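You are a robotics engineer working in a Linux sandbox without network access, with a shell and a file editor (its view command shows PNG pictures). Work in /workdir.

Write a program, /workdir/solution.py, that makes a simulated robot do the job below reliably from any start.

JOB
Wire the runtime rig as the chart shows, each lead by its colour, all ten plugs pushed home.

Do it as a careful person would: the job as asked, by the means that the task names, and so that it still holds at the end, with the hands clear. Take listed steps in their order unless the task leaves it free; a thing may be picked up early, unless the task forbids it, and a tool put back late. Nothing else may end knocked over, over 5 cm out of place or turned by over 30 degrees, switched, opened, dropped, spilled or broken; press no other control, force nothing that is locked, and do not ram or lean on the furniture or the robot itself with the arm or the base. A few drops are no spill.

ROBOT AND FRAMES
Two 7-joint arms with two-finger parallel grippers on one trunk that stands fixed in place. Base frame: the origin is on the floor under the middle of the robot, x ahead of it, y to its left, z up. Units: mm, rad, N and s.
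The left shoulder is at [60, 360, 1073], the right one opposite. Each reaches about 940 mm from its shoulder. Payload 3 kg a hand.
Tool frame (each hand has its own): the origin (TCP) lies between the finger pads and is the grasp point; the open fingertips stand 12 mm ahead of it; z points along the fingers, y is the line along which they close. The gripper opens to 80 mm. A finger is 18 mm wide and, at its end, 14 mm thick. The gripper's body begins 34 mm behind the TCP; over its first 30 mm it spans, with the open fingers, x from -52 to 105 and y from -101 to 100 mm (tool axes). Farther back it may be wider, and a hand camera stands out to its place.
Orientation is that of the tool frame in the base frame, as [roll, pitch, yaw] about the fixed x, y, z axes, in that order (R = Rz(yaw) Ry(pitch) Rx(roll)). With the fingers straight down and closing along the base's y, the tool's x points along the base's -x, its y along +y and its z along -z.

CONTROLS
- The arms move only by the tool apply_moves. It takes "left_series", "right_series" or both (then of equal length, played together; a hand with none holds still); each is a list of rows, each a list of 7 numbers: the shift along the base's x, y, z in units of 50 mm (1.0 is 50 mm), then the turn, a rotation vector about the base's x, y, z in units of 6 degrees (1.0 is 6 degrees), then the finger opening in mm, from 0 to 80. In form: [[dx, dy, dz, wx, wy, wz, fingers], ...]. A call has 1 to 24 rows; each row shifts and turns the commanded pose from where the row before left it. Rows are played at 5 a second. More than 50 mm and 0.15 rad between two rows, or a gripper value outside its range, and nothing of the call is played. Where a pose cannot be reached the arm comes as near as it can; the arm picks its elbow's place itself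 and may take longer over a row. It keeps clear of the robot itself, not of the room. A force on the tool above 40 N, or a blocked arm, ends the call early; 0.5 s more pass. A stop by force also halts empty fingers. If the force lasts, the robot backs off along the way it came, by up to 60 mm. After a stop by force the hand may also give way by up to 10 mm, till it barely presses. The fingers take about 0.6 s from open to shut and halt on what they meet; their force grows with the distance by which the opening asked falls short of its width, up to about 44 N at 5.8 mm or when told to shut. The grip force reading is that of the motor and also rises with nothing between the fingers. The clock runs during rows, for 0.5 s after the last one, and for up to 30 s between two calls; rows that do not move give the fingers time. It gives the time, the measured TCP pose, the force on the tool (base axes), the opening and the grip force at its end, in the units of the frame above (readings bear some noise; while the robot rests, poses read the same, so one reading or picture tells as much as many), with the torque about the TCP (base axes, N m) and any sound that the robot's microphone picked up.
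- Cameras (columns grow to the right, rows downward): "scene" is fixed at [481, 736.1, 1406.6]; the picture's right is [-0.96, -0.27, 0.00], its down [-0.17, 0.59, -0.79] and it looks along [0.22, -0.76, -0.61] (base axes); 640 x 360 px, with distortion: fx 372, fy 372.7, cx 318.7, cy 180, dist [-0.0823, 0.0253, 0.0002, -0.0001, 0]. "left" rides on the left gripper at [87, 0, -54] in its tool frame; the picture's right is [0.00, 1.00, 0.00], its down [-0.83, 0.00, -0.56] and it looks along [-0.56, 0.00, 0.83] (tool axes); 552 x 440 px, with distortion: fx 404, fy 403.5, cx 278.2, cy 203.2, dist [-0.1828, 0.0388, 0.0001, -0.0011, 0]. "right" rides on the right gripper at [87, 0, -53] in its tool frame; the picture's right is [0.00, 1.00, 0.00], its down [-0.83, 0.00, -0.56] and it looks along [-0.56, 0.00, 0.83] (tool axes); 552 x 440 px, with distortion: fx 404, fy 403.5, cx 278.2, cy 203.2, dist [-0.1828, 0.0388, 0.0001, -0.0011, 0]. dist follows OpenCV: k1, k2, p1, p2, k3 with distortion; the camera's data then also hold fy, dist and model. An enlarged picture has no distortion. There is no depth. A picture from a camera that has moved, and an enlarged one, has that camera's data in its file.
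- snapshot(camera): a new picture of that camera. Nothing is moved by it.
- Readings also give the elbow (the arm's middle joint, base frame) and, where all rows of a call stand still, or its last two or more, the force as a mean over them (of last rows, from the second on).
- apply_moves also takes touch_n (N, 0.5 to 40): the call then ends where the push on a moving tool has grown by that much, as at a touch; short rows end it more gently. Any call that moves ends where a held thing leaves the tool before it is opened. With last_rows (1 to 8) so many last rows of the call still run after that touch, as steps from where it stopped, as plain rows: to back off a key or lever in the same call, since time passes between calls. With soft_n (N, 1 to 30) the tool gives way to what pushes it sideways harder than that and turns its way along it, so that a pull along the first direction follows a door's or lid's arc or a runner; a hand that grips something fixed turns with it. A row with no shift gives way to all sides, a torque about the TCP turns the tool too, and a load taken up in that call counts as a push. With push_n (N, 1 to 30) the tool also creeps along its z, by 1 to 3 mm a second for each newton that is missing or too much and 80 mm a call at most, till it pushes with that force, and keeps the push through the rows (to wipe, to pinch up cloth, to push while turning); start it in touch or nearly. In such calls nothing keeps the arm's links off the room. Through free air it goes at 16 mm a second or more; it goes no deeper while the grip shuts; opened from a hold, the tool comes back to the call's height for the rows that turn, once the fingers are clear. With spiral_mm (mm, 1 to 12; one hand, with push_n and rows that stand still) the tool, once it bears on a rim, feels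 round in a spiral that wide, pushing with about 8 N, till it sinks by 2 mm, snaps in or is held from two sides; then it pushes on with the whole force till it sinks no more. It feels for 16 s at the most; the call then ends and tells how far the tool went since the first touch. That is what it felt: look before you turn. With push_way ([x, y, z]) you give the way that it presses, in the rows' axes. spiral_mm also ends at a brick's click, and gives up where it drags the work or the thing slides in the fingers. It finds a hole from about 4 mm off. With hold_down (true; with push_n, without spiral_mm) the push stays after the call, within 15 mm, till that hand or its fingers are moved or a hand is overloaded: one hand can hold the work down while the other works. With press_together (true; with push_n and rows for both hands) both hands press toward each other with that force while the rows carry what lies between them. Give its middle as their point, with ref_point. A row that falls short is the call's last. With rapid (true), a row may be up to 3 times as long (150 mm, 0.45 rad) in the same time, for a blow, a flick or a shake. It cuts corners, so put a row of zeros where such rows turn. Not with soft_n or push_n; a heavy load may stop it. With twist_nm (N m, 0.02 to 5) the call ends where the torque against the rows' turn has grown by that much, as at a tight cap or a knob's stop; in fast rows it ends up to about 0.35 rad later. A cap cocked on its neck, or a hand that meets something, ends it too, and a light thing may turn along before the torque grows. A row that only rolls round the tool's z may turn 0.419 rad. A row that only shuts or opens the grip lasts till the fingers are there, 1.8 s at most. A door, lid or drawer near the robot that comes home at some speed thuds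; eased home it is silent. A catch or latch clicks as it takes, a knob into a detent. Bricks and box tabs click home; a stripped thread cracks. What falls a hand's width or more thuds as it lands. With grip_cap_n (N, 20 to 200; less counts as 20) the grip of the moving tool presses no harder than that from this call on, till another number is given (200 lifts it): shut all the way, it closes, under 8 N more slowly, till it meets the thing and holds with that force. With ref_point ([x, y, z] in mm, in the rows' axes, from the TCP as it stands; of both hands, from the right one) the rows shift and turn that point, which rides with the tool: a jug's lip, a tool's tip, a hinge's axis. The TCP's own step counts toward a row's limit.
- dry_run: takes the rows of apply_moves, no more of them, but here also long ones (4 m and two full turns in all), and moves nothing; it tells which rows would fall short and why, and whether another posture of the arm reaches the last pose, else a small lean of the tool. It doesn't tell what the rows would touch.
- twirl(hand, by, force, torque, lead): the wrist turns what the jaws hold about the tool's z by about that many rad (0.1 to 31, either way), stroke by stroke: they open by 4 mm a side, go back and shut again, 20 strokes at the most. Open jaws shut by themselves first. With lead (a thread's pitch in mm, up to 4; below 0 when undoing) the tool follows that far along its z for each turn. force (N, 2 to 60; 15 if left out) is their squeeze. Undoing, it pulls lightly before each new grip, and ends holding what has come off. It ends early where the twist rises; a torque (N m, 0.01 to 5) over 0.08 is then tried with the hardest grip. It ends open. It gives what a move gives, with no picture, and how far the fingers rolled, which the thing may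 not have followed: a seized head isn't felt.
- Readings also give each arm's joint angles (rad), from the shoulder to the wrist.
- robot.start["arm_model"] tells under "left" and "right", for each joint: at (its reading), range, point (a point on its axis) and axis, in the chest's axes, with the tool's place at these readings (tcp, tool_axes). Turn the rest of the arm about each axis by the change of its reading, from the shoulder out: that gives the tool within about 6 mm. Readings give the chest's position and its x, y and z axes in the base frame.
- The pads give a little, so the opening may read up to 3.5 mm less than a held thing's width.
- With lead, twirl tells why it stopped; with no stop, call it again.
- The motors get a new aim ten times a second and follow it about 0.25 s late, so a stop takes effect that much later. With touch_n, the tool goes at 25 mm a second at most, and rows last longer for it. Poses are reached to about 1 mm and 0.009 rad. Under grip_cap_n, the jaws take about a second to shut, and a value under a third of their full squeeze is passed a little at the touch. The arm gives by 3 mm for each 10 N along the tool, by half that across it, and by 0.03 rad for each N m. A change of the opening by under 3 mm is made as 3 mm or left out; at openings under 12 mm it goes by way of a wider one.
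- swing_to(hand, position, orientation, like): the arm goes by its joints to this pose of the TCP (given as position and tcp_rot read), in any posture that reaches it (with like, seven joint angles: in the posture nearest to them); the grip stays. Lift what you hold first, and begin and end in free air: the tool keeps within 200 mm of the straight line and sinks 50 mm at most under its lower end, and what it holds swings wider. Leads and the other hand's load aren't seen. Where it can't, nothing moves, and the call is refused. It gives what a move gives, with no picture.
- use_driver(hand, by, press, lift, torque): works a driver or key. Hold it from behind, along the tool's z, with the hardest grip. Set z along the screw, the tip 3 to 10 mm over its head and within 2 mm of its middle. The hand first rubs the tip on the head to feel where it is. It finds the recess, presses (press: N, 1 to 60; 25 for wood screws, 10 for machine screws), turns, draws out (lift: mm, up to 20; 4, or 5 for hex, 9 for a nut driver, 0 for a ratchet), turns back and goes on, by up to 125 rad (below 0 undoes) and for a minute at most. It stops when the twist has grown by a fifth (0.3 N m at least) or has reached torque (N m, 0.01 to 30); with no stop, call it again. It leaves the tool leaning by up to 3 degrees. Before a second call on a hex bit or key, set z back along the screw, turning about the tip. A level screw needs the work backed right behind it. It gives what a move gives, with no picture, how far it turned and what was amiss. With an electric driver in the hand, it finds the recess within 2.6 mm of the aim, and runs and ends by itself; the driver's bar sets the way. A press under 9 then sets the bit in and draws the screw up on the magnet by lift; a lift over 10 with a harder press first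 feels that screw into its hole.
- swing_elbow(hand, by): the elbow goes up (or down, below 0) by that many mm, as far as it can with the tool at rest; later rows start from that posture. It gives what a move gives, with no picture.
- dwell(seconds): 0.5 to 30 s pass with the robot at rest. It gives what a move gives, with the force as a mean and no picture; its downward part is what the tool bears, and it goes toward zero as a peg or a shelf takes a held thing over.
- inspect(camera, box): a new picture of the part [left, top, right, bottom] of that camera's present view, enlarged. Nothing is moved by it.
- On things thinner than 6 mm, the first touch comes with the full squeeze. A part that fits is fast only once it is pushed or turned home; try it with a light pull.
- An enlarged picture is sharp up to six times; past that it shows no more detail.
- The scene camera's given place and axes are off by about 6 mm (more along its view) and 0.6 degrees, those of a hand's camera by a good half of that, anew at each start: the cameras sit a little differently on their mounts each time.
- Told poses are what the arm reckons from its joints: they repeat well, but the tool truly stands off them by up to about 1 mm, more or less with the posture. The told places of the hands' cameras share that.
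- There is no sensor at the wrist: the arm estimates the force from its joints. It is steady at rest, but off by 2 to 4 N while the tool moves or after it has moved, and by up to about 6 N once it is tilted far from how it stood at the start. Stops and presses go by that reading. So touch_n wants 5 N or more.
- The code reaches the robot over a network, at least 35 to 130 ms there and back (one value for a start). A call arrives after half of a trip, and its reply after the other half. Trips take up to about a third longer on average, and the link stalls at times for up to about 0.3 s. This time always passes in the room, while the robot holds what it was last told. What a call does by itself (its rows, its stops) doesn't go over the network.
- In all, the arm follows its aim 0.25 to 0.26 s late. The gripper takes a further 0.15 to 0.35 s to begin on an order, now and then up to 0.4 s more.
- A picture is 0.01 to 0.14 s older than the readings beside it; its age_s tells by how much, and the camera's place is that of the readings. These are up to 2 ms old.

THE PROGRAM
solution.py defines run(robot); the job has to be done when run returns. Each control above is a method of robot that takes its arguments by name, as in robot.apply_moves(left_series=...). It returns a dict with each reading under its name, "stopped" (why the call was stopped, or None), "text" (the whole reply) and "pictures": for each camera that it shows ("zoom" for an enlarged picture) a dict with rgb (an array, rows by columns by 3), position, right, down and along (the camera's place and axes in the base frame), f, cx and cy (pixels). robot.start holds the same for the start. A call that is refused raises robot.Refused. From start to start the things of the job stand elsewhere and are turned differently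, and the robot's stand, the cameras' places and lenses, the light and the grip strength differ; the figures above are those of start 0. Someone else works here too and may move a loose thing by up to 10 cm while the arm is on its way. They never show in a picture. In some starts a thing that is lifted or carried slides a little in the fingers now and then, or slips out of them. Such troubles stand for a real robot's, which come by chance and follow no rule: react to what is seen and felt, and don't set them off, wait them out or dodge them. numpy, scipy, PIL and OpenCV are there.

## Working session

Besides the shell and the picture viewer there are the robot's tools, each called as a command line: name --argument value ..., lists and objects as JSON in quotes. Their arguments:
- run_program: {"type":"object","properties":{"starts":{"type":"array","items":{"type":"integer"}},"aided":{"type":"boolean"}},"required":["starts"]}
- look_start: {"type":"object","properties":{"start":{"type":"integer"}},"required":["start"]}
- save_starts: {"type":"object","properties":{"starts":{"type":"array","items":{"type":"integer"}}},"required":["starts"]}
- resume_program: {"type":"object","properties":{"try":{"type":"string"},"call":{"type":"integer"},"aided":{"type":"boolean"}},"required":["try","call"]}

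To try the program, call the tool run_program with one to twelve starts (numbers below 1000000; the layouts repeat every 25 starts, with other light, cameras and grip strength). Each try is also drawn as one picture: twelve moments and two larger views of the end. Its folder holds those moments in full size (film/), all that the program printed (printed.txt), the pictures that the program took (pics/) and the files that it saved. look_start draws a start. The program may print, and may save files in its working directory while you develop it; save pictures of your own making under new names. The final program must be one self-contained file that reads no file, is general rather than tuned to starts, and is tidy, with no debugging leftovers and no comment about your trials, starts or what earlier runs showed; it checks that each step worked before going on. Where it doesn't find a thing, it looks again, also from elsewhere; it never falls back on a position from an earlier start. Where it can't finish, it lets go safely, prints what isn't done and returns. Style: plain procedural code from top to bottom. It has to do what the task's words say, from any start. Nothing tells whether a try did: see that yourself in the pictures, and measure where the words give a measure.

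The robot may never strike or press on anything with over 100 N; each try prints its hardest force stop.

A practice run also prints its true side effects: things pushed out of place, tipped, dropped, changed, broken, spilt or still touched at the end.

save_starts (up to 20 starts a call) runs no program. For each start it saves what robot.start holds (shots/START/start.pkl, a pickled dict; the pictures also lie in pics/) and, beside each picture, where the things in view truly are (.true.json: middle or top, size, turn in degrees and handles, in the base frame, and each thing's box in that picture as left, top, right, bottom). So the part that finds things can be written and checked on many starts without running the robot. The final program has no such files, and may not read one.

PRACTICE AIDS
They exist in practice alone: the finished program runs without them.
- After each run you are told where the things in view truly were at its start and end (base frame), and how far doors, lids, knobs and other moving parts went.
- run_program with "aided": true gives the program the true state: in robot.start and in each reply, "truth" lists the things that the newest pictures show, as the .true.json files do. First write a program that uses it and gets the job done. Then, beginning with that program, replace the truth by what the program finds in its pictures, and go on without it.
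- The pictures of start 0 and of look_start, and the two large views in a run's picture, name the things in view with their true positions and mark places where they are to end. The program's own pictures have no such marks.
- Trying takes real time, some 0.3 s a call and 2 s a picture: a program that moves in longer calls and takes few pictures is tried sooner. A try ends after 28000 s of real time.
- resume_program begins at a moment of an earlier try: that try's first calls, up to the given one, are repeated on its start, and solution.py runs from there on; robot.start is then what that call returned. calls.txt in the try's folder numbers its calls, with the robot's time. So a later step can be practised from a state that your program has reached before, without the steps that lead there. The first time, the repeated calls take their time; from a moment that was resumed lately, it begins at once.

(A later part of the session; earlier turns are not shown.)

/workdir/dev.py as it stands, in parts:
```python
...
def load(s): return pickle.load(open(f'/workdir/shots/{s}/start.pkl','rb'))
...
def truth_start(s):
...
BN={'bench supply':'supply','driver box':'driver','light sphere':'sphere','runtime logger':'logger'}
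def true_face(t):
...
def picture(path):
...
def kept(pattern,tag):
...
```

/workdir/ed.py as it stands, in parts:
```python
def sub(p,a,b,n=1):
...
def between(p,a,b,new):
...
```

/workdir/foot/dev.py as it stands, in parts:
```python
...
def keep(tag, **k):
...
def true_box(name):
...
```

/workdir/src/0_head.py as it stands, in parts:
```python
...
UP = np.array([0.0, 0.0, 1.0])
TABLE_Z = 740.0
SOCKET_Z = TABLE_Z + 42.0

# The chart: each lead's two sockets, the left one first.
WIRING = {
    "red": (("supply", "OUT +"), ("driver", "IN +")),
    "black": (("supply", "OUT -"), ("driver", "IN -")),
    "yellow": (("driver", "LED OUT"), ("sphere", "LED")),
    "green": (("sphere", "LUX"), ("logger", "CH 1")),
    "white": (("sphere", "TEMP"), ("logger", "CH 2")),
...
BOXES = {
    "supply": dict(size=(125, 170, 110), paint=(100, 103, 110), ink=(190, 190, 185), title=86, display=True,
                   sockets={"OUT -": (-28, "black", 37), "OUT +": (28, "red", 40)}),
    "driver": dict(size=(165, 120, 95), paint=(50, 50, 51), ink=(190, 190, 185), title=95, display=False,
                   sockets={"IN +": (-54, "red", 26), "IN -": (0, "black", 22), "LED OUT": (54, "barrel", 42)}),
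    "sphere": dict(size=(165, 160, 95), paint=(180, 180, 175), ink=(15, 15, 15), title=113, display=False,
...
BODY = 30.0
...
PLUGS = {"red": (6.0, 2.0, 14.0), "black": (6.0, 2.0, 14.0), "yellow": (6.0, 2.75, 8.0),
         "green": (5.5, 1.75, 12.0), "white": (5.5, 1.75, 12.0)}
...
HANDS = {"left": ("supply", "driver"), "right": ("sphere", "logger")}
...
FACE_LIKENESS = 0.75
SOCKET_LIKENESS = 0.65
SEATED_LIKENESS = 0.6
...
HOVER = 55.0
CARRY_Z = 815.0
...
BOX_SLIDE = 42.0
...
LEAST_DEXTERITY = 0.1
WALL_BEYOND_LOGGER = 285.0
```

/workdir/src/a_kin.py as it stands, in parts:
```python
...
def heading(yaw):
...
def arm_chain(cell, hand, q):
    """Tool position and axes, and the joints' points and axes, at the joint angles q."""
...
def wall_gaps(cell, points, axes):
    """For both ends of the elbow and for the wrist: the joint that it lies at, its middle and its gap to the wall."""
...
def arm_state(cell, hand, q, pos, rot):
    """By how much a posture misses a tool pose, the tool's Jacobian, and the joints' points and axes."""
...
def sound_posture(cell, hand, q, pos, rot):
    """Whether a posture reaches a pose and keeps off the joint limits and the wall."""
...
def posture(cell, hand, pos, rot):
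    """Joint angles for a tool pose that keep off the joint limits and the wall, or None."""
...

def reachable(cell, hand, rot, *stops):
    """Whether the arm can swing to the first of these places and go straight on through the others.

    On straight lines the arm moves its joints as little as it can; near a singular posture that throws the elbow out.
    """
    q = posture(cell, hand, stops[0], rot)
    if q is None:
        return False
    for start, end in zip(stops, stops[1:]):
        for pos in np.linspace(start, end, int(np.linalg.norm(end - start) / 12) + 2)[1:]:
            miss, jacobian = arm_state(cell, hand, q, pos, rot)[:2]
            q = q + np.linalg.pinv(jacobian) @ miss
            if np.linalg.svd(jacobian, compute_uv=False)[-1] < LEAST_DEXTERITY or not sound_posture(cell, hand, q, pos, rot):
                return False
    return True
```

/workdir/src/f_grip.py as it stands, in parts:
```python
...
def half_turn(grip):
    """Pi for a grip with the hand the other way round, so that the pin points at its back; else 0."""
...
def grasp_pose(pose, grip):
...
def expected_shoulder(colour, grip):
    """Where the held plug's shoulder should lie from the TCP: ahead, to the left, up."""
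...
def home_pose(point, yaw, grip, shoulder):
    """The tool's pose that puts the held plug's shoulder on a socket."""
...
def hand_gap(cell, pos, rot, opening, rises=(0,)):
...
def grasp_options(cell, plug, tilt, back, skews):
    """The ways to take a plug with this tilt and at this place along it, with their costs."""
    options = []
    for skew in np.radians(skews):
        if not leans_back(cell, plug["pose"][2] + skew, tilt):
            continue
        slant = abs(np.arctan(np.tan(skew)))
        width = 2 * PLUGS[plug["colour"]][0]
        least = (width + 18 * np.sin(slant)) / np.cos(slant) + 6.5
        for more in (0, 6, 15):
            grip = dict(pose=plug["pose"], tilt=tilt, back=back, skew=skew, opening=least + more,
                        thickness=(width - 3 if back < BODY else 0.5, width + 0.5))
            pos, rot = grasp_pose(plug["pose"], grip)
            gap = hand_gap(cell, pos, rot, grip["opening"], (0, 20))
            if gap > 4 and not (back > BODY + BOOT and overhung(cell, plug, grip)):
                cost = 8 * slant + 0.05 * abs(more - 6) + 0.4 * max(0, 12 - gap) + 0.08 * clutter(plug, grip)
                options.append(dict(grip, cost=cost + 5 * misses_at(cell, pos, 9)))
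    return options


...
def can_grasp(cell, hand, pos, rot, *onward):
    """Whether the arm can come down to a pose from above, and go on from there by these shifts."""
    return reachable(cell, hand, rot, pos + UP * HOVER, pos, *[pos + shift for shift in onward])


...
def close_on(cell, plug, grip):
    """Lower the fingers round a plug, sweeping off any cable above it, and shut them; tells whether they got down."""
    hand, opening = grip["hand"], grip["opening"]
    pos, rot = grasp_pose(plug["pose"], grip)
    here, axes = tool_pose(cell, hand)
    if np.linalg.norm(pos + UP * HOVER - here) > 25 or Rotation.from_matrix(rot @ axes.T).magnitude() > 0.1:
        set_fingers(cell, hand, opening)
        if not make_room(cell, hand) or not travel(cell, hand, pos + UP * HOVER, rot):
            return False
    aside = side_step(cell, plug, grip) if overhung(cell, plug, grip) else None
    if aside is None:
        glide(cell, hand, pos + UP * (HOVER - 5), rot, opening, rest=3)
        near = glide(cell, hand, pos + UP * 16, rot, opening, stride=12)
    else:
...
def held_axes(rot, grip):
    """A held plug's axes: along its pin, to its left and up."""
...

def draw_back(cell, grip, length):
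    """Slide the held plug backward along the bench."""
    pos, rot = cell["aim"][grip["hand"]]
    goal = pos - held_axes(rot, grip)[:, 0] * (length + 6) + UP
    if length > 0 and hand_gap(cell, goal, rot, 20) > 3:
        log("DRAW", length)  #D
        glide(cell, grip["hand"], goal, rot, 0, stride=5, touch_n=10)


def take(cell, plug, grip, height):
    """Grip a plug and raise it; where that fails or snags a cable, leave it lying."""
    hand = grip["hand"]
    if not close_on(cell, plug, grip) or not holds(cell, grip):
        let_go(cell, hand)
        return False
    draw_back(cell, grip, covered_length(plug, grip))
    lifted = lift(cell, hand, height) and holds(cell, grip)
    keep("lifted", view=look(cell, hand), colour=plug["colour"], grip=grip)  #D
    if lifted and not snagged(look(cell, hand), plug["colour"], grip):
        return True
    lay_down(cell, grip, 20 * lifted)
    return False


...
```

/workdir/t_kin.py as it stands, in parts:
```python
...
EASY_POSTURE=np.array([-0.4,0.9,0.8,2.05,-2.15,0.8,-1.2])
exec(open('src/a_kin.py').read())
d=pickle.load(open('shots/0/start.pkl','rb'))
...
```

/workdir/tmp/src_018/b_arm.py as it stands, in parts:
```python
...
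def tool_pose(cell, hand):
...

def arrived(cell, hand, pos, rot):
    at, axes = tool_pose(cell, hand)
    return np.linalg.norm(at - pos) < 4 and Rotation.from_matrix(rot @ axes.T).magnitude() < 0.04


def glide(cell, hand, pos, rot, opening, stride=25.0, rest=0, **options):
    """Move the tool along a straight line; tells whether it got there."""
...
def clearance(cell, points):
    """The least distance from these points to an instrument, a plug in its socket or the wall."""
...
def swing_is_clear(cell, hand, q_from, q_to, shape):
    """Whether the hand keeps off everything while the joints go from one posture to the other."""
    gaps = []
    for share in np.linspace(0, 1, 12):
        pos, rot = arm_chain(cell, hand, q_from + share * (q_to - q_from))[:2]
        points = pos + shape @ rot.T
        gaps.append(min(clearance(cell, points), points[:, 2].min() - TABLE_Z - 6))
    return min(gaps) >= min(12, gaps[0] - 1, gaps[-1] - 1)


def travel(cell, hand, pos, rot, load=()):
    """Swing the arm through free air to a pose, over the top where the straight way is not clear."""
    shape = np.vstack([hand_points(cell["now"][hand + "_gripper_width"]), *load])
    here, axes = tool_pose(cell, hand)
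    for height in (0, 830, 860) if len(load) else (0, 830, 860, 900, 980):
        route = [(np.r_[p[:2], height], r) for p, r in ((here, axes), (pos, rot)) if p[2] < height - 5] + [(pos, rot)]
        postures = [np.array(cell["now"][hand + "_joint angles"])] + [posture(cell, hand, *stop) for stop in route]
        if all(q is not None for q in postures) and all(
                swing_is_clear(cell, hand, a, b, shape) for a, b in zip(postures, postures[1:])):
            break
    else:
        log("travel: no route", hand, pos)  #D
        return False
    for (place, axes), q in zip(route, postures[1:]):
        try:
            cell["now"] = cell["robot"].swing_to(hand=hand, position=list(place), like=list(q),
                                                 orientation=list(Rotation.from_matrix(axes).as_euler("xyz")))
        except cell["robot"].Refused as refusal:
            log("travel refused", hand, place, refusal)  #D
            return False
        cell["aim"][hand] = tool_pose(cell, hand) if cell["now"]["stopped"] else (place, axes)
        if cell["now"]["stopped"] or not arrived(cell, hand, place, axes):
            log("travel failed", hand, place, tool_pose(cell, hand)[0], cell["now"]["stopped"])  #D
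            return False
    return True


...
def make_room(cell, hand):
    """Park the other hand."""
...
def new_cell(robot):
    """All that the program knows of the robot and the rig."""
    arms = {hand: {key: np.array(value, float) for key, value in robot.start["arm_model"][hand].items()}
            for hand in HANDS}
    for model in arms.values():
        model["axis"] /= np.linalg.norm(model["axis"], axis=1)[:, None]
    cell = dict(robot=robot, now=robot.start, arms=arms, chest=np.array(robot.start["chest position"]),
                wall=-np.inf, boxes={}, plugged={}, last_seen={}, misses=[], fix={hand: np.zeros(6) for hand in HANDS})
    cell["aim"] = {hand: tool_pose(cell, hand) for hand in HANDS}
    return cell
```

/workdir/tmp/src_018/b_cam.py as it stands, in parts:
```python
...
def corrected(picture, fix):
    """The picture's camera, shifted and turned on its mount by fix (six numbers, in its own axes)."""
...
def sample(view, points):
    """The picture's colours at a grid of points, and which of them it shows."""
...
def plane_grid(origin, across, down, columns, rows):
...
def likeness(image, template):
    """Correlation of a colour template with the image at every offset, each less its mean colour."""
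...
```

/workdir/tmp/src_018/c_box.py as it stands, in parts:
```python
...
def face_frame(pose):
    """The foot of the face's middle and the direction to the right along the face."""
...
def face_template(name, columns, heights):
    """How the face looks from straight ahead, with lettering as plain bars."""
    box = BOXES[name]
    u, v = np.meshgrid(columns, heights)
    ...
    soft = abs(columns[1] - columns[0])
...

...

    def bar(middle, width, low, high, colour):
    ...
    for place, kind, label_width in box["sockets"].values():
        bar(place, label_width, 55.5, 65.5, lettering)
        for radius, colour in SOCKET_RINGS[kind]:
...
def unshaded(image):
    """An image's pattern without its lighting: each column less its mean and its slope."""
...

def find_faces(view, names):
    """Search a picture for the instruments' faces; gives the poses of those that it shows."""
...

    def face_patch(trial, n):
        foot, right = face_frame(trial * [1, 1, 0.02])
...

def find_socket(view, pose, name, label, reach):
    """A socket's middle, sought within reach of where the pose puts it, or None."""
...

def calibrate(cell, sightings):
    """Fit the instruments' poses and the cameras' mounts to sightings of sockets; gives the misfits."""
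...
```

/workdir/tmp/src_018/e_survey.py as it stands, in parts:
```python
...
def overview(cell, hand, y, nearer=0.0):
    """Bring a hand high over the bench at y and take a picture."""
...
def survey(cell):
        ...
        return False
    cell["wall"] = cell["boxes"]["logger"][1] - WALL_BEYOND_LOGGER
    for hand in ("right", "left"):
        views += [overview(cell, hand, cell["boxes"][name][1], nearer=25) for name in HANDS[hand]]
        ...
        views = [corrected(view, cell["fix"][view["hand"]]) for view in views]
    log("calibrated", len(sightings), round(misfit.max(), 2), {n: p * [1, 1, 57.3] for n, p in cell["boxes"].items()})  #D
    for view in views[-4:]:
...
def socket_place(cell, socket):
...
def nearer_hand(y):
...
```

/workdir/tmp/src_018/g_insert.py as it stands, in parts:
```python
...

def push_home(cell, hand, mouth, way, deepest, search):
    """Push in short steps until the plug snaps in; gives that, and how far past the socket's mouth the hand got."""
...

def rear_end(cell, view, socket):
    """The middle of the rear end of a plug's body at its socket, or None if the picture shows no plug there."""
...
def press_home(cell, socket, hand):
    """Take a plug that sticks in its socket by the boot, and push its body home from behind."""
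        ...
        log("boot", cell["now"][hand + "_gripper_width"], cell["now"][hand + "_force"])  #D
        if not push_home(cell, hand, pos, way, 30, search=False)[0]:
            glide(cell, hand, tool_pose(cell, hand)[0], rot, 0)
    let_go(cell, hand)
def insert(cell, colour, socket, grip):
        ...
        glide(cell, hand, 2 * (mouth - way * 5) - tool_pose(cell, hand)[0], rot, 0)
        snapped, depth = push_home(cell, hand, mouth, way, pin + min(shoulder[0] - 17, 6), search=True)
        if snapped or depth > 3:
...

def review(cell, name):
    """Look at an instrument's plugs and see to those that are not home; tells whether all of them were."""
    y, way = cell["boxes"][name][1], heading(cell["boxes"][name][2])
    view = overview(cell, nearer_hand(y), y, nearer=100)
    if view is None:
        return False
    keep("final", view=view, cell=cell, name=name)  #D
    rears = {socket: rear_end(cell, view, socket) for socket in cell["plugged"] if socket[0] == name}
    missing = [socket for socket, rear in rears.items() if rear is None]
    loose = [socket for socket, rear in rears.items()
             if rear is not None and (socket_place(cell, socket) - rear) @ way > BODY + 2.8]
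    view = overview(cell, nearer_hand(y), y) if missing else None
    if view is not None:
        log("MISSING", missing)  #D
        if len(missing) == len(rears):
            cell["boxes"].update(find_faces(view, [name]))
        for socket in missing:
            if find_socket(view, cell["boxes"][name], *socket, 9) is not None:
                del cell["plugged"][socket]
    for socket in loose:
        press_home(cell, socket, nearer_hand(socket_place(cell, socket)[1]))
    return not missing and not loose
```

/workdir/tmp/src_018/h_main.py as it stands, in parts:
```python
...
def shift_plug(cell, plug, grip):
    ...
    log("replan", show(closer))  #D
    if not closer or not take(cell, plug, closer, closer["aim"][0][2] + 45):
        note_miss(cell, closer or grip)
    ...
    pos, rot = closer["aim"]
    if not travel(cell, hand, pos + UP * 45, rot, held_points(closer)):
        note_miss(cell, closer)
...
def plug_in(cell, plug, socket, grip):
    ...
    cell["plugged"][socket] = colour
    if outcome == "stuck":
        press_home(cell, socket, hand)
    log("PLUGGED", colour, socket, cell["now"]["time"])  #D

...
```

```bash
cd /workdir && python3 - <<'E'
from ed import *
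between('src/a_kin.py','def reachable(',None,'''def can_follow(cell, hand, q, rot, *stops):
    """Whether the arm can go from a posture straight through these places.

    On straight lines it moves its joints as little as it can; near a singular posture that throws the elbow out.
    """
    for start, end in zip(stops, stops[1:]):
        for pos in np.linspace(start, end, int(np.linalg.norm(end - start) / 12) + 2)[1:]:
            miss, jacobian = arm_state(cell, hand, q, pos, rot)[:2]
            q = q + np.linalg.pinv(jacobian) @ miss
            if np.linalg.svd(jacobian, compute_uv=False)[-1] < LEAST_DEXTERITY or not sound_posture(cell, hand, q, pos, rot):
                return False
    return True


def reachable(cell, hand, rot, *stops):
    """Whether the arm can swing to the first of these places and go straight on through the others."""
    q = posture(cell, hand, stops[0], rot)
    return q is not None and can_follow(cell, hand, q, rot, *stops)


''')
sub('src/b_arm.py','def arrived(','''def joints(cell, hand):
    return np.array(cell["now"][hand + "_joint angles"])


def arrived(''')
sub('src/b_arm.py','[np.array(cell["now"][hand + "_joint angles"])] + ','[joints(cell, hand)] + ')
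sub('src/b_arm.py','''    """Whether the hand keeps off everything while the joints go from one posture to the other."""
    gaps = []
    for share in np.linspace(0, 1, 12):
        pos, rot = arm_chain(cell, hand, q_from + share * (q_to - q_from))[:2]
        points = pos + shape @ rot.T
        gaps.append(min(clearance(cell, points), points[:, 2].min() - TABLE_Z - 6))
    return min(gaps) >= min(12, gaps[0] - 1, gaps[-1] - 1)
''','''    """Whether the hand and the arm keep off everything while the joints go from one posture to the other."""
    gaps = []
    for share in np.linspace(0, 1, 12):
        pos, rot, *chain = arm_chain(cell, hand, q_from + share * (q_to - q_from))
        points = pos + shape @ rot.T
        arm_gap = min(gap for _, _, gap in wall_gaps(cell, *chain))
        gaps.append(min(clearance(cell, points), points[:, 2].min() - TABLE_Z - 6, arm_gap + 16))
    return min(gaps) >= min(12, gaps[0] - 1, gaps[-1] - 1)
''')
sub('src/h_main.py','closer["aim"][0][2] + 45','closer["aim"][0][2] + HOVER')
sub('src/h_main.py','pos + UP * 45','pos + UP * HOVER')
between('src/f_grip.py','def draw_back(','def take(','''def draw_back(cell, grip, length):
    """Slide the held plug backward along the bench."""
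    hand = grip["hand"]
    pos, rot = cell["aim"][hand]
    goal = pos - held_axes(rot, grip)[:, 0] * (length + 6) + UP
    if length > 0 and hand_gap(cell, goal, rot, 20) > 3 and can_follow(cell, hand, joints(cell, hand), rot, pos, goal):
        log("DRAW", length)  #D
        glide(cell, hand, goal, rot, 0, stride=5, touch_n=10)


''')
# close look from far enough back to show the cable
sub('src/f_grip.py','''    pos, rot = grasp_pose(plug["pose"], grip)
    if not make_room(cell, hand):
        return None
''','''    pos, rot = grasp_pose(plug["pose"], dict(grip, back=4 if half_turn(grip) else max(grip["back"], 23)))
    if not make_room(cell, hand):
        return None
''')
sub('src/f_grip.py','''    if np.linalg.norm(pos + UP * HOVER - here) > 25 or Rotation.from_matrix(rot @ axes.T).magnitude() > 0.1:''',
'''    if np.linalg.norm(pos + UP * HOVER - here) > 25 or Rotation.from_matrix(rot @ axes.T).magnitude() > 0.1 \\
            or not can_follow(cell, hand, joints(cell, hand), rot, here, pos + UP * HOVER, pos):''')
# faces
between('src/c_box.py','    def face_patch(trial, n):','def find_socket','''    faces = {n: fit_face(view, n, [pose], 20) for n, (score, pose) in best.items() if score > 0}
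    log("faces", faces)  #D
    return {n: pose for n, (pose, score) in faces.items() if score > FACE_LIKENESS}


''')
sub('src/c_box.py','def find_faces(','''def fit_face(view, name, guesses, lowest):
    """The pose near the best of these guesses at which a face, from that height up, fits a picture, and how well."""
    width, _, height = BOXES[name]["size"]
    span, heights = np.arange(3 - width / 2, width / 2 - 2, 1.5), np.arange(height - 4, lowest, -1.5)
    template, units = unshaded(face_template(name, span, heights)), np.array([1, 1, 0.02])

    def unlikeness(trial):
        patch = sample(view, plane_grid(*face_frame(trial * units), UP, span, heights))[0]
        return -likeness(unshaded(patch), template)[0, 0]

    first = min((guess / units for guess in guesses), key=unlikeness)
    fit = minimize(unlikeness, first, method="Nelder-Mead",
                   options=dict(initial_simplex=first + 2 * np.eye(4, 3), xatol=0.1, fatol=1e-3))
    return fit.x * units, -fit.fun


def find_faces(''')
E
cat > t24.py <<'E'
from dev import *
R={}
for k in kept('018_*','final'):
    n=k['name']; T=[t for t in k['truth'] if BN.get(t['name'])==n]
    if not T: continue
    tf=true_face(T[0]); p=k['cell']['boxes'][n]
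    b,s=fit_face(k['view'],n,[p+heading(p[2])*d+UP*t for d in range(-10,42) for t in np.arange(-.15,.16,.05)],50)
    R.setdefault(n,[]).append(np.r_[b[:2]-tf[:2],np.degrees(b[2]-tf[2]),s])
for n in R: print(n,np.min(R[n],0),np.max(R[n],0))
import dev
def log(*a): print('   ',{n:((p*[1,1,57.3]).round(1).tolist(),round(s,2)) for n,(p,s) in a[1].items()})
dev.log=log
for run in sorted(glob.glob('runs/018_start*')):
    print(run)
    for pat,names in (('002_left',HANDS['left']),('00[4-9]_right',HANDS['right'])):
        f=sorted(glob.glob(f'{run}/pics/{pat}.png'))[0][:-4]
        find_faces(corrected(picture(f),np.zeros(6)),names)
E
python3 t24.py
```

```text
logger [-1.82 -2.21 -0.64  0.76] [0.51 1.07 0.53 0.82]
sphere [-0.6  -0.78 -0.48  0.85] [1.15 1.37 0.43 0.88]
driver [-0.12 -0.59 -0.47  0.81] [0.85 1.42 0.41 0.87]
supply [-0.33 -1.05 -0.38  0.83] [0.84 1.84 0.63 0.88]
runs/018_start15
    {'supply': ([802.8, 138.0, -0.5], np.float64(0.91)), 'driver': ([801.5, -28.8, -1.2], np.float64(0.85))}
    {'sphere': ([783.4, -218.2, -0.4], np.float64(0.88)), 'logger': ([780.9, -381.0, -0.5], np.float64(0.91))}
runs/018_start18
    {'supply': ([782.4, 130.4, 4.1], np.float64(0.91)), 'driver': ([788.6, -30.5, -0.6], np.float64(0.87))}
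    {'sphere': ([786.7, -220.8, 0.6], np.float64(0.88)), 'logger': ([786.1, -386.1, 0.2], np.float64(0.9))}
runs/018_start19
    {'supply': ([687.5, 234.4, -0.1], np.float64(0.91)), 'driver': ([687.2, 69.5, -0.9], np.float64(0.88))}
    {'sphere': ([686.7, -115.8, 0.3], np.float64(0.87)), 'logger': ([651.0, -278.8, -1.1], np.float64(0.89))}
runs/018_start2
    {'supply': ([774.1, 273.7, 8.9], np.float64(0.91)), 'driver': ([791.7, 113.0, -0.1], np.float64(0.88))}
    {'sphere': ([793.8, -67.2, 0.5], np.float64(0.88)), 'logger': ([792.5, -233.2, 0.1], np.float64(0.9))}
runs/018_start20
    {'supply': ([714.2, 185.7, 1.1], np.float64(0.91)), 'driver': ([737.7, 14.2, -1.1], np.float64(0.86))}
    {'sphere': ([742.4, -170.4, -0.2], np.float64(0.86)), 'logger': ([739.8, -335.9, -0.8], np.float64(0.9))}
runs/018_start21
    {'supply': ([737.8, 278.2, -0.8], np.float64(0.92)), 'driver': ([737.0, 117.1, -0.6], np.float64(0.9))}
    {'sphere': ([736.4, -69.9, 1.2], np.float64(0.86)), 'logger': ([707.2, -232.5, 1.0], np.float64(0.89))}
runs/018_start22
    {'supply': ([789.5, 184.9, 3.1], np.float64(0.9)), 'driver': ([793.0, 14.5, -0.7], np.float64(0.85))}
    {'sphere': ([792.9, -165.7, 0.4], np.float64(0.84)), 'logger': ([786.8, -340.7, 4.2], np.float64(0.89))}
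runs/018_start23
    {'supply': ([774.2, 279.0, -0.5], np.float64(0.91)), 'driver': ([790.7, 111.3, -0.2], np.float64(0.89))}
    {'sphere': ([791.0, -69.3, 0.6], np.float64(0.86)), 'logger': ([763.9, -235.2, -5.5], np.float64(0.9))}
runs/018_start24
    {'supply': ([741.2, 237.0, -0.2], np.float64(0.9)), 'driver': ([740.2, 71.1, -0.9], np.float64(0.89))}
    {'sphere': ([743.8, -114.4, 0.9], np.float64(0.84)), 'logger': ([724.6, -283.5, -0.6], np.float64(0.89))}
runs/018_start7
    {'supply': ([787.9, 280.7, 0.2], np.float64(0.91)), 'driver': ([790.4, 116.3, 0.3], np.float64(0.89))}
    {'sphere': ([765.8, -66.1, -1.8], np.float64(0.85)), 'logger': ([785.3, -235.2, 0.6], np.float64(0.9))}
```

```bash
cd /workdir && cat > t25.py <<'E'
from dev import *
class R: pass
for s in range(25):
    r=R(); r.start=load(s); cell=new_cell(r)
    T={BN[t['name']]:true_face(t) for t in truth_start(s) if t['name'] in BN}
    if len(T)<4: print(s,'missing',list(T)); continue
    x=max(p[0] for p in T.values())
    cell['boxes']={n:np.array([x,p[1],0]) for n,p in T.items()}; cell['wall']=T['logger'][1]-285
    out=[]
    for colour,pair in WIRING.items():
        for socket in pair:
            ok=''
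            for hand in HANDS:
                for tilt in np.radians((44,38,32)):
                    g=dict(tilt=tilt,back=23,roll=0); home,rot=home_pose(socket_place(cell,socket),0,g,expected_shoulder(colour,g)); before=home-heading(0)*54
                    ok+=hand[0] if reachable(cell,hand,rot,np.r_[before[:2],CARRY_Z],before,home) else '.'
            out.append(ok)
    print(s,round(x),round(cell['wall']),' '.join(out))
E
python3 t25.py
```

```text
0 missing ['supply']
1 missing ['logger']
2 missing ['supply']
3 missing ['supply']
4 missing ['driver']
5 missing ['logger']
6 missing ['logger']
7 missing []
8 missing ['logger']
9 missing ['supply']
10 missing ['driver']
11 missing ['logger']
12 missing ['logger']
13 missing ['logger']
14 missing ['supply']
15 missing ['logger']
16 missing ['logger']
17 missing ['supply']
18 missing []
19 missing ['logger']
20 missing ['logger']
21 missing ['logger']
22 missing ['logger']
23 missing ['logger']
24 missing ['logger']
```

```bash
cd /workdir && cat > t25.py <<'E'
from dev import *
class R: pass
r=R(); r.start=load(0); cell=new_cell(r)
for x in (690,740,790):
  for y in (-222,-232,-282,-332,-382):
    cell['boxes']={n:np.array([x,y+o,0.]) for n,o in zip(BOXES,(515,350,165,0))}; cell['wall']=y-285
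    out=[]
    for colour,pair in WIRING.items():
        for socket in pair:
            ok=''
            for hand in HANDS:
                for tilt in np.radians((44,38,32)):
                    g=dict(tilt=tilt,back=23,roll=0); home,rot=home_pose(socket_place(cell,socket),0,g,expected_shoulder(colour,g)); before=home-heading(0)*54
                    ok+=hand[0] if reachable(cell,hand,rot,np.r_[before[:2],CARRY_Z],before,home) else '.'
            out.append(ok)
    print(x,y,' '.join(out))
E
python3 t25.py
```

```text
690 -222 lllr.. lllrrr lll... lllrrr lllrrr lllrrr lllrrr lllrrr lllrrr lllrrr
690 -232 lllrr. lllrrr lll... lllrrr lllrrr lllrrr lllrrr lllrrr lllrrr ll.rrr
690 -282 lllrrr lllrrr lllrr. lllrrr lllrrr lllrrr lllrrr ll.rrr lllrrr ...rrr
690 -332 lllrrr lllrrr lllrrr lllrrr lllrrr lllrrr lllrrr ...rrr lllrrr ....rr
690 -382 lllrrr lllrrr lllrrr lllrrr lllrrr lllrrr lllrrr ...rrr ...rrr ....rr
740 -222 lll... lllrrr lll... lllrrr lllrrr lllrrr lllrrr lllrrr lllrrr ...rr.
740 -232 lll... lllrrr lll... lllrrr lllrrr lllrrr lllrrr lllrrr lllrrr ...rr.
740 -282 lllrrr lllrrr lll... lllrrr lllrrr lllrrr lllrrr ...rrr lllrrr ...rr.
740 -332 lllrrr lllrrr lllrr. lllrrr lllrrr lllrrr lllrrr ...rrr l..rrr ...rr.
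740 -382 lllrrr lllrrr lllrrr lllrrr lllrrr lllrrr l..rrr ...rrr ...rrr ...rrr
790 -222 lll... lll... lll... lllrrr lllrrr lllrrr lllrrr ...rrr lllrrr ...r..
790 -232 lll... lll... lll... lllrrr lllrrr lllrrr lllrrr ...rrr lllrrr ...r..
790 -282 lll... lllrrr lll... lllrrr lllrrr lllrrr lllrrr ...rrr ...rrr ...rr.
790 -332 lllrr. lllrrr lll... lllrrr lllrrr lllrrr l..rrr ...rrr ...rrr ...rrr
790 -382 lllrrr lllrrr lllr.. lllrrr lllrrr l..rrr ...rrr ...rrr ...rrr ...rrr
```

```bash
cd /workdir && cat > t25.py <<'E'
from dev import *
class R: pass
r=R(); r.start=load(0); cell=new_cell(r); hand='right'
def margins(rot,*stops):
    import dev
    keepf=dev.sound_posture; dev.sound_posture=lambda *a:True
    q=posture(cell,hand,stops[0],rot); dev.sound_posture=keepf
    low,high=cell['arms'][hand]['range'].T; out=[]
    for start,end in zip(stops,stops[1:]):
        for pos in np.linspace(start,end,int(np.linalg.norm(end-start)/12)+2)[1:]:
            miss,J=arm_state(cell,hand,q,pos,rot)[:2]; q=q+np.linalg.pinv(J)@miss
            miss,J,P,A=arm_state(cell,hand,q,pos,rot)
            out.append((np.linalg.svd(J)[1][-1],min(g for _,_,g in wall_gaps(cell,P,A)),np.minimum(q-low,high-q).min(),-abs(miss).max()))
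    m=np.min(out,0); return f"[s{m[0]:.2f} w{m[1]:.0f} l{m[2]:.2f} m{-m[3]:.3f}]"
for x,y in ((790,-222),(790,-232),(740,-232),(690,-332),(690,-382)):
  for yaw in (-4,0,4):
    cell['boxes']={n:np.array([x,y+o,np.radians(yaw)]) for n,o in zip(BOXES,(515,350,165,0))}; cell['wall']=y-285
    out=[]
    for tilt in np.radians((44,38,32)):
        g=dict(tilt=tilt,back=23,roll=0); home,rot=home_pose(socket_place(cell,('logger','CH 2')),np.radians(yaw),g,expected_shoulder('white',g)); before=home-heading(0)*54
        out.append(margins(rot,np.r_[before[:2],CARRY_Z],before,home))
    print(x,y,yaw,' '.join(out))
E
python3 t25.py
```

```text
790 -222 -4 [s0.15 w57 l0.50 m0.001] [s0.10 w59 l0.60 m0.001] [s0.10 w44 l0.58 m0.001]
790 -222 0 [s0.15 w47 l0.38 m0.001] [s0.06 w52 l0.48 m0.006] [s0.08 w36 l0.52 m0.002]
790 -222 4 [s0.16 w35 l0.27 m0.002] [s0.06 w44 l0.38 m0.010] [s0.06 w26 l0.45 m0.006]
790 -232 -4 [s0.16 w56 l0.48 m0.001] [s0.10 w59 l0.60 m0.001] [s0.10 w45 l0.59 m0.001]
790 -232 0 [s0.16 w46 l0.37 m0.001] [s0.06 w52 l0.48 m0.006] [s0.08 w38 l0.53 m0.002]
790 -232 4 [s0.17 w34 l0.26 m0.002] [s0.07 w44 l0.39 m0.009] [s0.05 w29 l0.45 m0.004]
740 -232 -4 [s0.21 w53 l0.37 m0.001] [s0.14 w56 l0.57 m0.001] [s0.10 w59 l0.60 m0.001]
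740 -232 0 [s0.21 w42 l0.26 m0.001] [s0.14 w49 l0.46 m0.001] [s0.07 w53 l0.52 m0.004]
740 -232 4 [s0.21 w30 l0.16 m0.001] [s0.15 w39 l0.36 m0.001] [s0.03 w46 l0.32 m0.043]
690 -332 -4 [s0.28 w32 l0.16 m0.000] [s0.22 w43 l0.33 m0.000] [s0.15 w56 l0.57 m0.001]
690 -332 0 [s0.28 w22 l0.08 m0.000] [s0.21 w34 l0.26 m0.000] [s0.13 w49 l0.52 m0.001]
690 -332 4 [s0.27 w11 l0.01 m0.001] [s0.21 w25 l0.20 m0.001] [s0.13 w42 l0.47 m0.002]
690 -382 -4 [s0.29 w27 l0.13 m0.001] [s0.22 w41 l0.32 m0.000] [s0.15 w59 l0.59 m0.001]
690 -382 0 [s0.28 w18 l0.08 m0.001] [s0.22 w34 l0.28 m0.000] [s0.14 w53 l0.56 m0.001]
690 -382 4 [s0.28 w9 l0.03 m0.001] [s0.21 w26 l0.25 m0.001] [s0.12 w48 l0.54 m0.002]
```

```bash
cd /workdir && cat > t26.py <<'E'
from dev import *
import re
R={}
for f in sorted(glob.glob('runs/018*/log.txt')):
    D=[]
    for l in open(f):
        m=re.search(r'push (\S+) F (\S+) ',l)
        if m: D.append((float(m[1]),float(m[2])))
        m=re.search(r'PLUGGED (\w+)',l)
        if m:
            if max(d[1] for d in D)>17: R.setdefault(m[1],[]).append(f"{D[-2][0]:.0f}>{D[-1][0]:.0f}")
            D=[]
for c in R: print(c,PLUGS[c][2],' '.join(R[c]))
R={}
for k in kept('018_*','final'):
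    n=k['name']; cell=k['cell']; p=cell['boxes'][n]
    cell['boxes'][n],s=fit_face(k['view'],n,[p+heading(p[2])*d+UP*t for d in range(-10,42) for t in np.arange(-.15,.16,.05)],50)
    for sock,c in cell['plugged'].items():
        if sock[0]==n:
            r=rear_end(cell,k['view'],sock); R.setdefault(c,[]).append(np.nan if r is None else (socket_place(cell,sock)-r)@heading(p[2])-BODY)
for c in R: print(c,np.sort(R[c]).round(1))
E
python3 t26.py
```

```text
black 14.0 13>15 10>14 11>15 14>16 18>19 14>20 10>14 12>14 12>16 10>14 12>14
yellow 8.0 4>8 5>9 4>7 5>8 5>9 6>8 4>8
red 14.0 11>13 12>15 13>18 11>16
white 12.0 10>12 13>17 8>11 15>20 3>5
green 12.0 10>12 9>13 9>13 8>11 14>14 9>11 9>13 0>0
white [-0.9 -0.6 -0.3 -0.2 -0.2 -0.1 -0.1 -0.1 -0.1 -0.1  0.2  0.3  0.3  0.5  0.7  0.8  0.8  0.9  1.   1.   1.1  1.5  1.7  1.8]
green [0.3 0.5 0.6 0.7 0.7 0.7 0.8 0.9 1.  1.  1.1 1.2 1.3 1.3 1.3 1.4 1.5 1.6 1.6 1.7 2.3 2.3 5.  5. ]
yellow [-0.9 -0.6 -0.5 -0.4 -0.2 -0.2 -0.1  0.1  0.2  0.2  0.3  0.5  0.7  0.8  0.9  0.9  1.2  1.3  1.4  1.5  1.6  1.7  1.8  1.9]
red [0.7 0.7 0.8 0.8 0.9 1.  1.  1.  1.  1.1 1.2 1.2 1.3 1.4 1.6 1.7 1.8 1.8 1.9 1.9 2.1 2.2 2.2 2.5]
black [0.6 0.6 0.7 0.7 0.7 0.8 0.8 0.8 0.9 0.9 1.  1.  1.1 1.1 1.1 1.2 1.3 1.3 1.5 1.6 1.6 1.7 1.8 1.9]
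```

```bash
cd /workdir && python3 - <<'E'
from ed import *
between('src/g_insert.py','def push_home(','def rear_end','''def push_home(cell, hand, mouth, way, deepest, entered):
    """Push in short steps until the plug snaps in; gives that, and how far past the socket's mouth the hand got.

    A plug jams when it is pushed askew. So the hand gives way to side loads on a plug that it brings to the socket,
    and holds its line behind one that has entered already.
    """
    idle, start = np.array(cell["now"][hand + "_force"]), tool_pose(cell, hand)[0]
    search, steer, force = not entered, np.zeros(3), 0.0
    for _ in range(45):
        pos, rot = cell["aim"][hand]
        glide(cell, hand, pos + way * (2.0 if force < 22 else 1.4) + steer, rot, 0)
        at, load = tool_pose(cell, hand)[0], cell["now"][hand + "_force"] - idle
        depth, force = (at - mouth) @ way, -load @ way
        aside, drift = load + force * way, at - start - (at - start) @ way * way
        steer = -0.6 * drift if entered else 0.15 * (aside - aside.clip(-4, 4))
        log(f"   push {depth:.1f} F {force:.1f}", load, tool_pose(cell, hand)[0] - mouth, "snap" in cell["now"]["text"], bool(cell["now"]["stopped"]))  #D
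        on_rim = search and force > (7 if depth < -1.2 else 12) and depth < 0.8
        if on_rim:
            cell["now"] = cell["robot"].apply_moves(**{hand + "_series": [[0] * 7] * 2}, push_n=10, spiral_mm=6,
                                                    push_way=list(way))
            cell["aim"][hand] = tool_pose(cell, hand)
            search, steer, depth = False, np.zeros(3), (tool_pose(cell, hand)[0] - mouth) @ way
            log("   spiral", tool_pose(cell, hand)[0] - mouth, str(cell["now"]["stopped"])[30:110])  #D
        stuck = depth < 1.5 if on_rim else cell["now"]["stopped"] or force > 35
        if "snap" in cell["now"]["text"] or stuck or depth > deepest:
            break
    return "snap" in cell["now"]["text"], depth


''')
sub('src/g_insert.py','''        if not push_home(cell, hand, pos, way, 30, search=False)[0]:
            glide''','''        if push_home(cell, hand, pos, way, 30, entered=True)[0]:
            cell["stuck"].discard(socket)
        else:
            glide''')
sub('src/g_insert.py','6), search=True)','6), entered=False)')
between('src/g_insert.py','def review(',None,'''def review(cell, name):
    """Look at an instrument's plugs and see to those that are not home; tells whether all of them were."""
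    pose = cell["boxes"][name]
    y, way = pose[1], heading(pose[2])
    view = overview(cell, nearer_hand(y), y, nearer=100)
    if view is None:
        return False
    keep("final", view=view, cell=cell, name=name)  #D
    follow_lettering(cell, view, name)
    rears = {socket: rear_end(cell, view, socket) for socket in cell["plugged"] if socket[0] == name}
    missing = [socket for socket, rear in rears.items() if rear is None]
    loose = [socket for socket, rear in rears.items()
             if rear is not None and (socket in cell["stuck"] or (socket_place(cell, socket) - rear) @ way > BODY + 3)]
    view = overview(cell, nearer_hand(y), y) if missing else None
    if view is not None:
        log("MISSING", missing)  #D
        follow_lettering(cell, view, name)
        for socket in missing:
            if find_socket(view, cell["boxes"][name], *socket, 9) is not None:
                del cell["plugged"][socket]
                cell["stuck"].discard(socket)
    for socket in loose:
        press_home(cell, socket, nearer_hand(socket_place(cell, socket)[1]))
    return not missing and not loose


''')
sub('src/c_box.py','def calibrate(','''def follow_lettering(cell, view, name):
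    """Bring an instrument's pose up to date by its lettering, for when plugs hide its sockets."""
    pose = cell["boxes"][name]
    guesses = [pose + heading(pose[2]) * depth + (0, 0, turned)
               for depth in np.arange(-10, BOX_SLIDE) for turned in np.linspace(-0.15, 0.15, 7)]
    pose, score = fit_face(view, name, guesses, LABEL_HEIGHT - 5)
    log("lettering", name, pose * [1, 1, 57.3], round(score, 2), true_box(name))  #D
    cell["boxes"].update({name: pose} if score > LETTERING_LIKENESS else find_faces(view, [name]))


def calibrate(''')
sub('src/c_box.py','bar(place, label_width, 55.5, 65.5, lettering)','bar(place, label_width, LABEL_HEIGHT, LABEL_HEIGHT + 10, lettering)')
sub('src/0_head.py','SOCKET_Z = TABLE_Z + 42.0\n','SOCKET_Z = TABLE_Z + 42.0\nLABEL_HEIGHT = 55.5\n')
sub('src/0_head.py','SOCKET_LIKENESS','LETTERING_LIKENESS = 0.68\nSOCKET_LIKENESS')
sub('src/b_arm.py','plugged={}, last_seen','plugged={}, stuck=set(), last_seen')
sub('src/h_main.py','''    if outcome == "stuck":
''','''    if outcome == "stuck":
        cell["stuck"].add(socket)
''')
sub('src/e_survey.py','''    log("calibrated"''','''    cell["wall"] = cell["boxes"]["logger"][1] - WALL_BEYOND_LOGGER
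    log("calibrated"''')
E
./build.sh foot/dev.py
```

```text
1650 solution.py
```

```bash
cd /workdir && python3 - <<'E'
from ed import *
sub('src/e_survey.py','''    cell["wall"] = cell["boxes"]["logger"][1] - WALL_BEYOND_LOGGER
    log("calibrated"''','''    log("calibrated"''')
sub('src/e_survey.py','cell["boxes"]["logger"][1] - WALL_BEYOND_LOGGER','np.mean([pose[1] for pose in cell["boxes"].values()]) - WALL_FROM_RIG')
sub('src/0_head.py','WALL_BEYOND_LOGGER = 285.0','WALL_FROM_RIG = 542.0')
E
./build.sh foot/dev.py; cat lg.sh ps.py; rm -rf tmp/src_020; cp -r src tmp/src_020
```

```text
1649 solution.py
#!/bin/bash
# lg.sh RUN : condensed log
grep -E "MISS|DRAG|DRAW|SNAG|SHIFT|SWEEP|BACKED|NO ENTRY|boot|MISSING|LOST|!!|not near|travel|PLUGGED|PRESS|BOX S|spiral|foreign [1-9]|foreign.*19" runs/$1/log.txt | sed -E "s/'thickness': \([^)]*\), //; s/'//g" | cut -c1-${2:-170}
import re,glob,sys
for f in sorted(glob.glob(f'/workdir/runs/{sys.argv[1]}/log.txt')):
    out=[]; cur=None
    for l in open(f):
        m=re.search(r"\] socket \('\w+', '([^']+)'\)",l)
        if m: cur=dict(s=m[1].replace(' ',''),first=None,F=0,sp='',d=0); out.append(cur)
        if 'PRESS' in l: cur=None
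        m=re.search(r'push (\S+) F (\S+)',l)
        if m and cur:
            d,F=float(m[1]),float(m[2]); cur['F']=max(cur['F'],F); cur['d']=d
            if F>7 and cur['first'] is None: cur['first']=d
        if 'spiral' in l and cur: cur['sp']+='S'
        if 'NO SNAP' in l and cur: cur['sp']+='X'
    print(f.split('/')[-2][:3]+f.split('/')[-2][9:],' '.join(f"{c['s']}:{c['first']}/{c['F']:.0f}N/{c['d']:.0f}{c['sp']}" for c in out))
```

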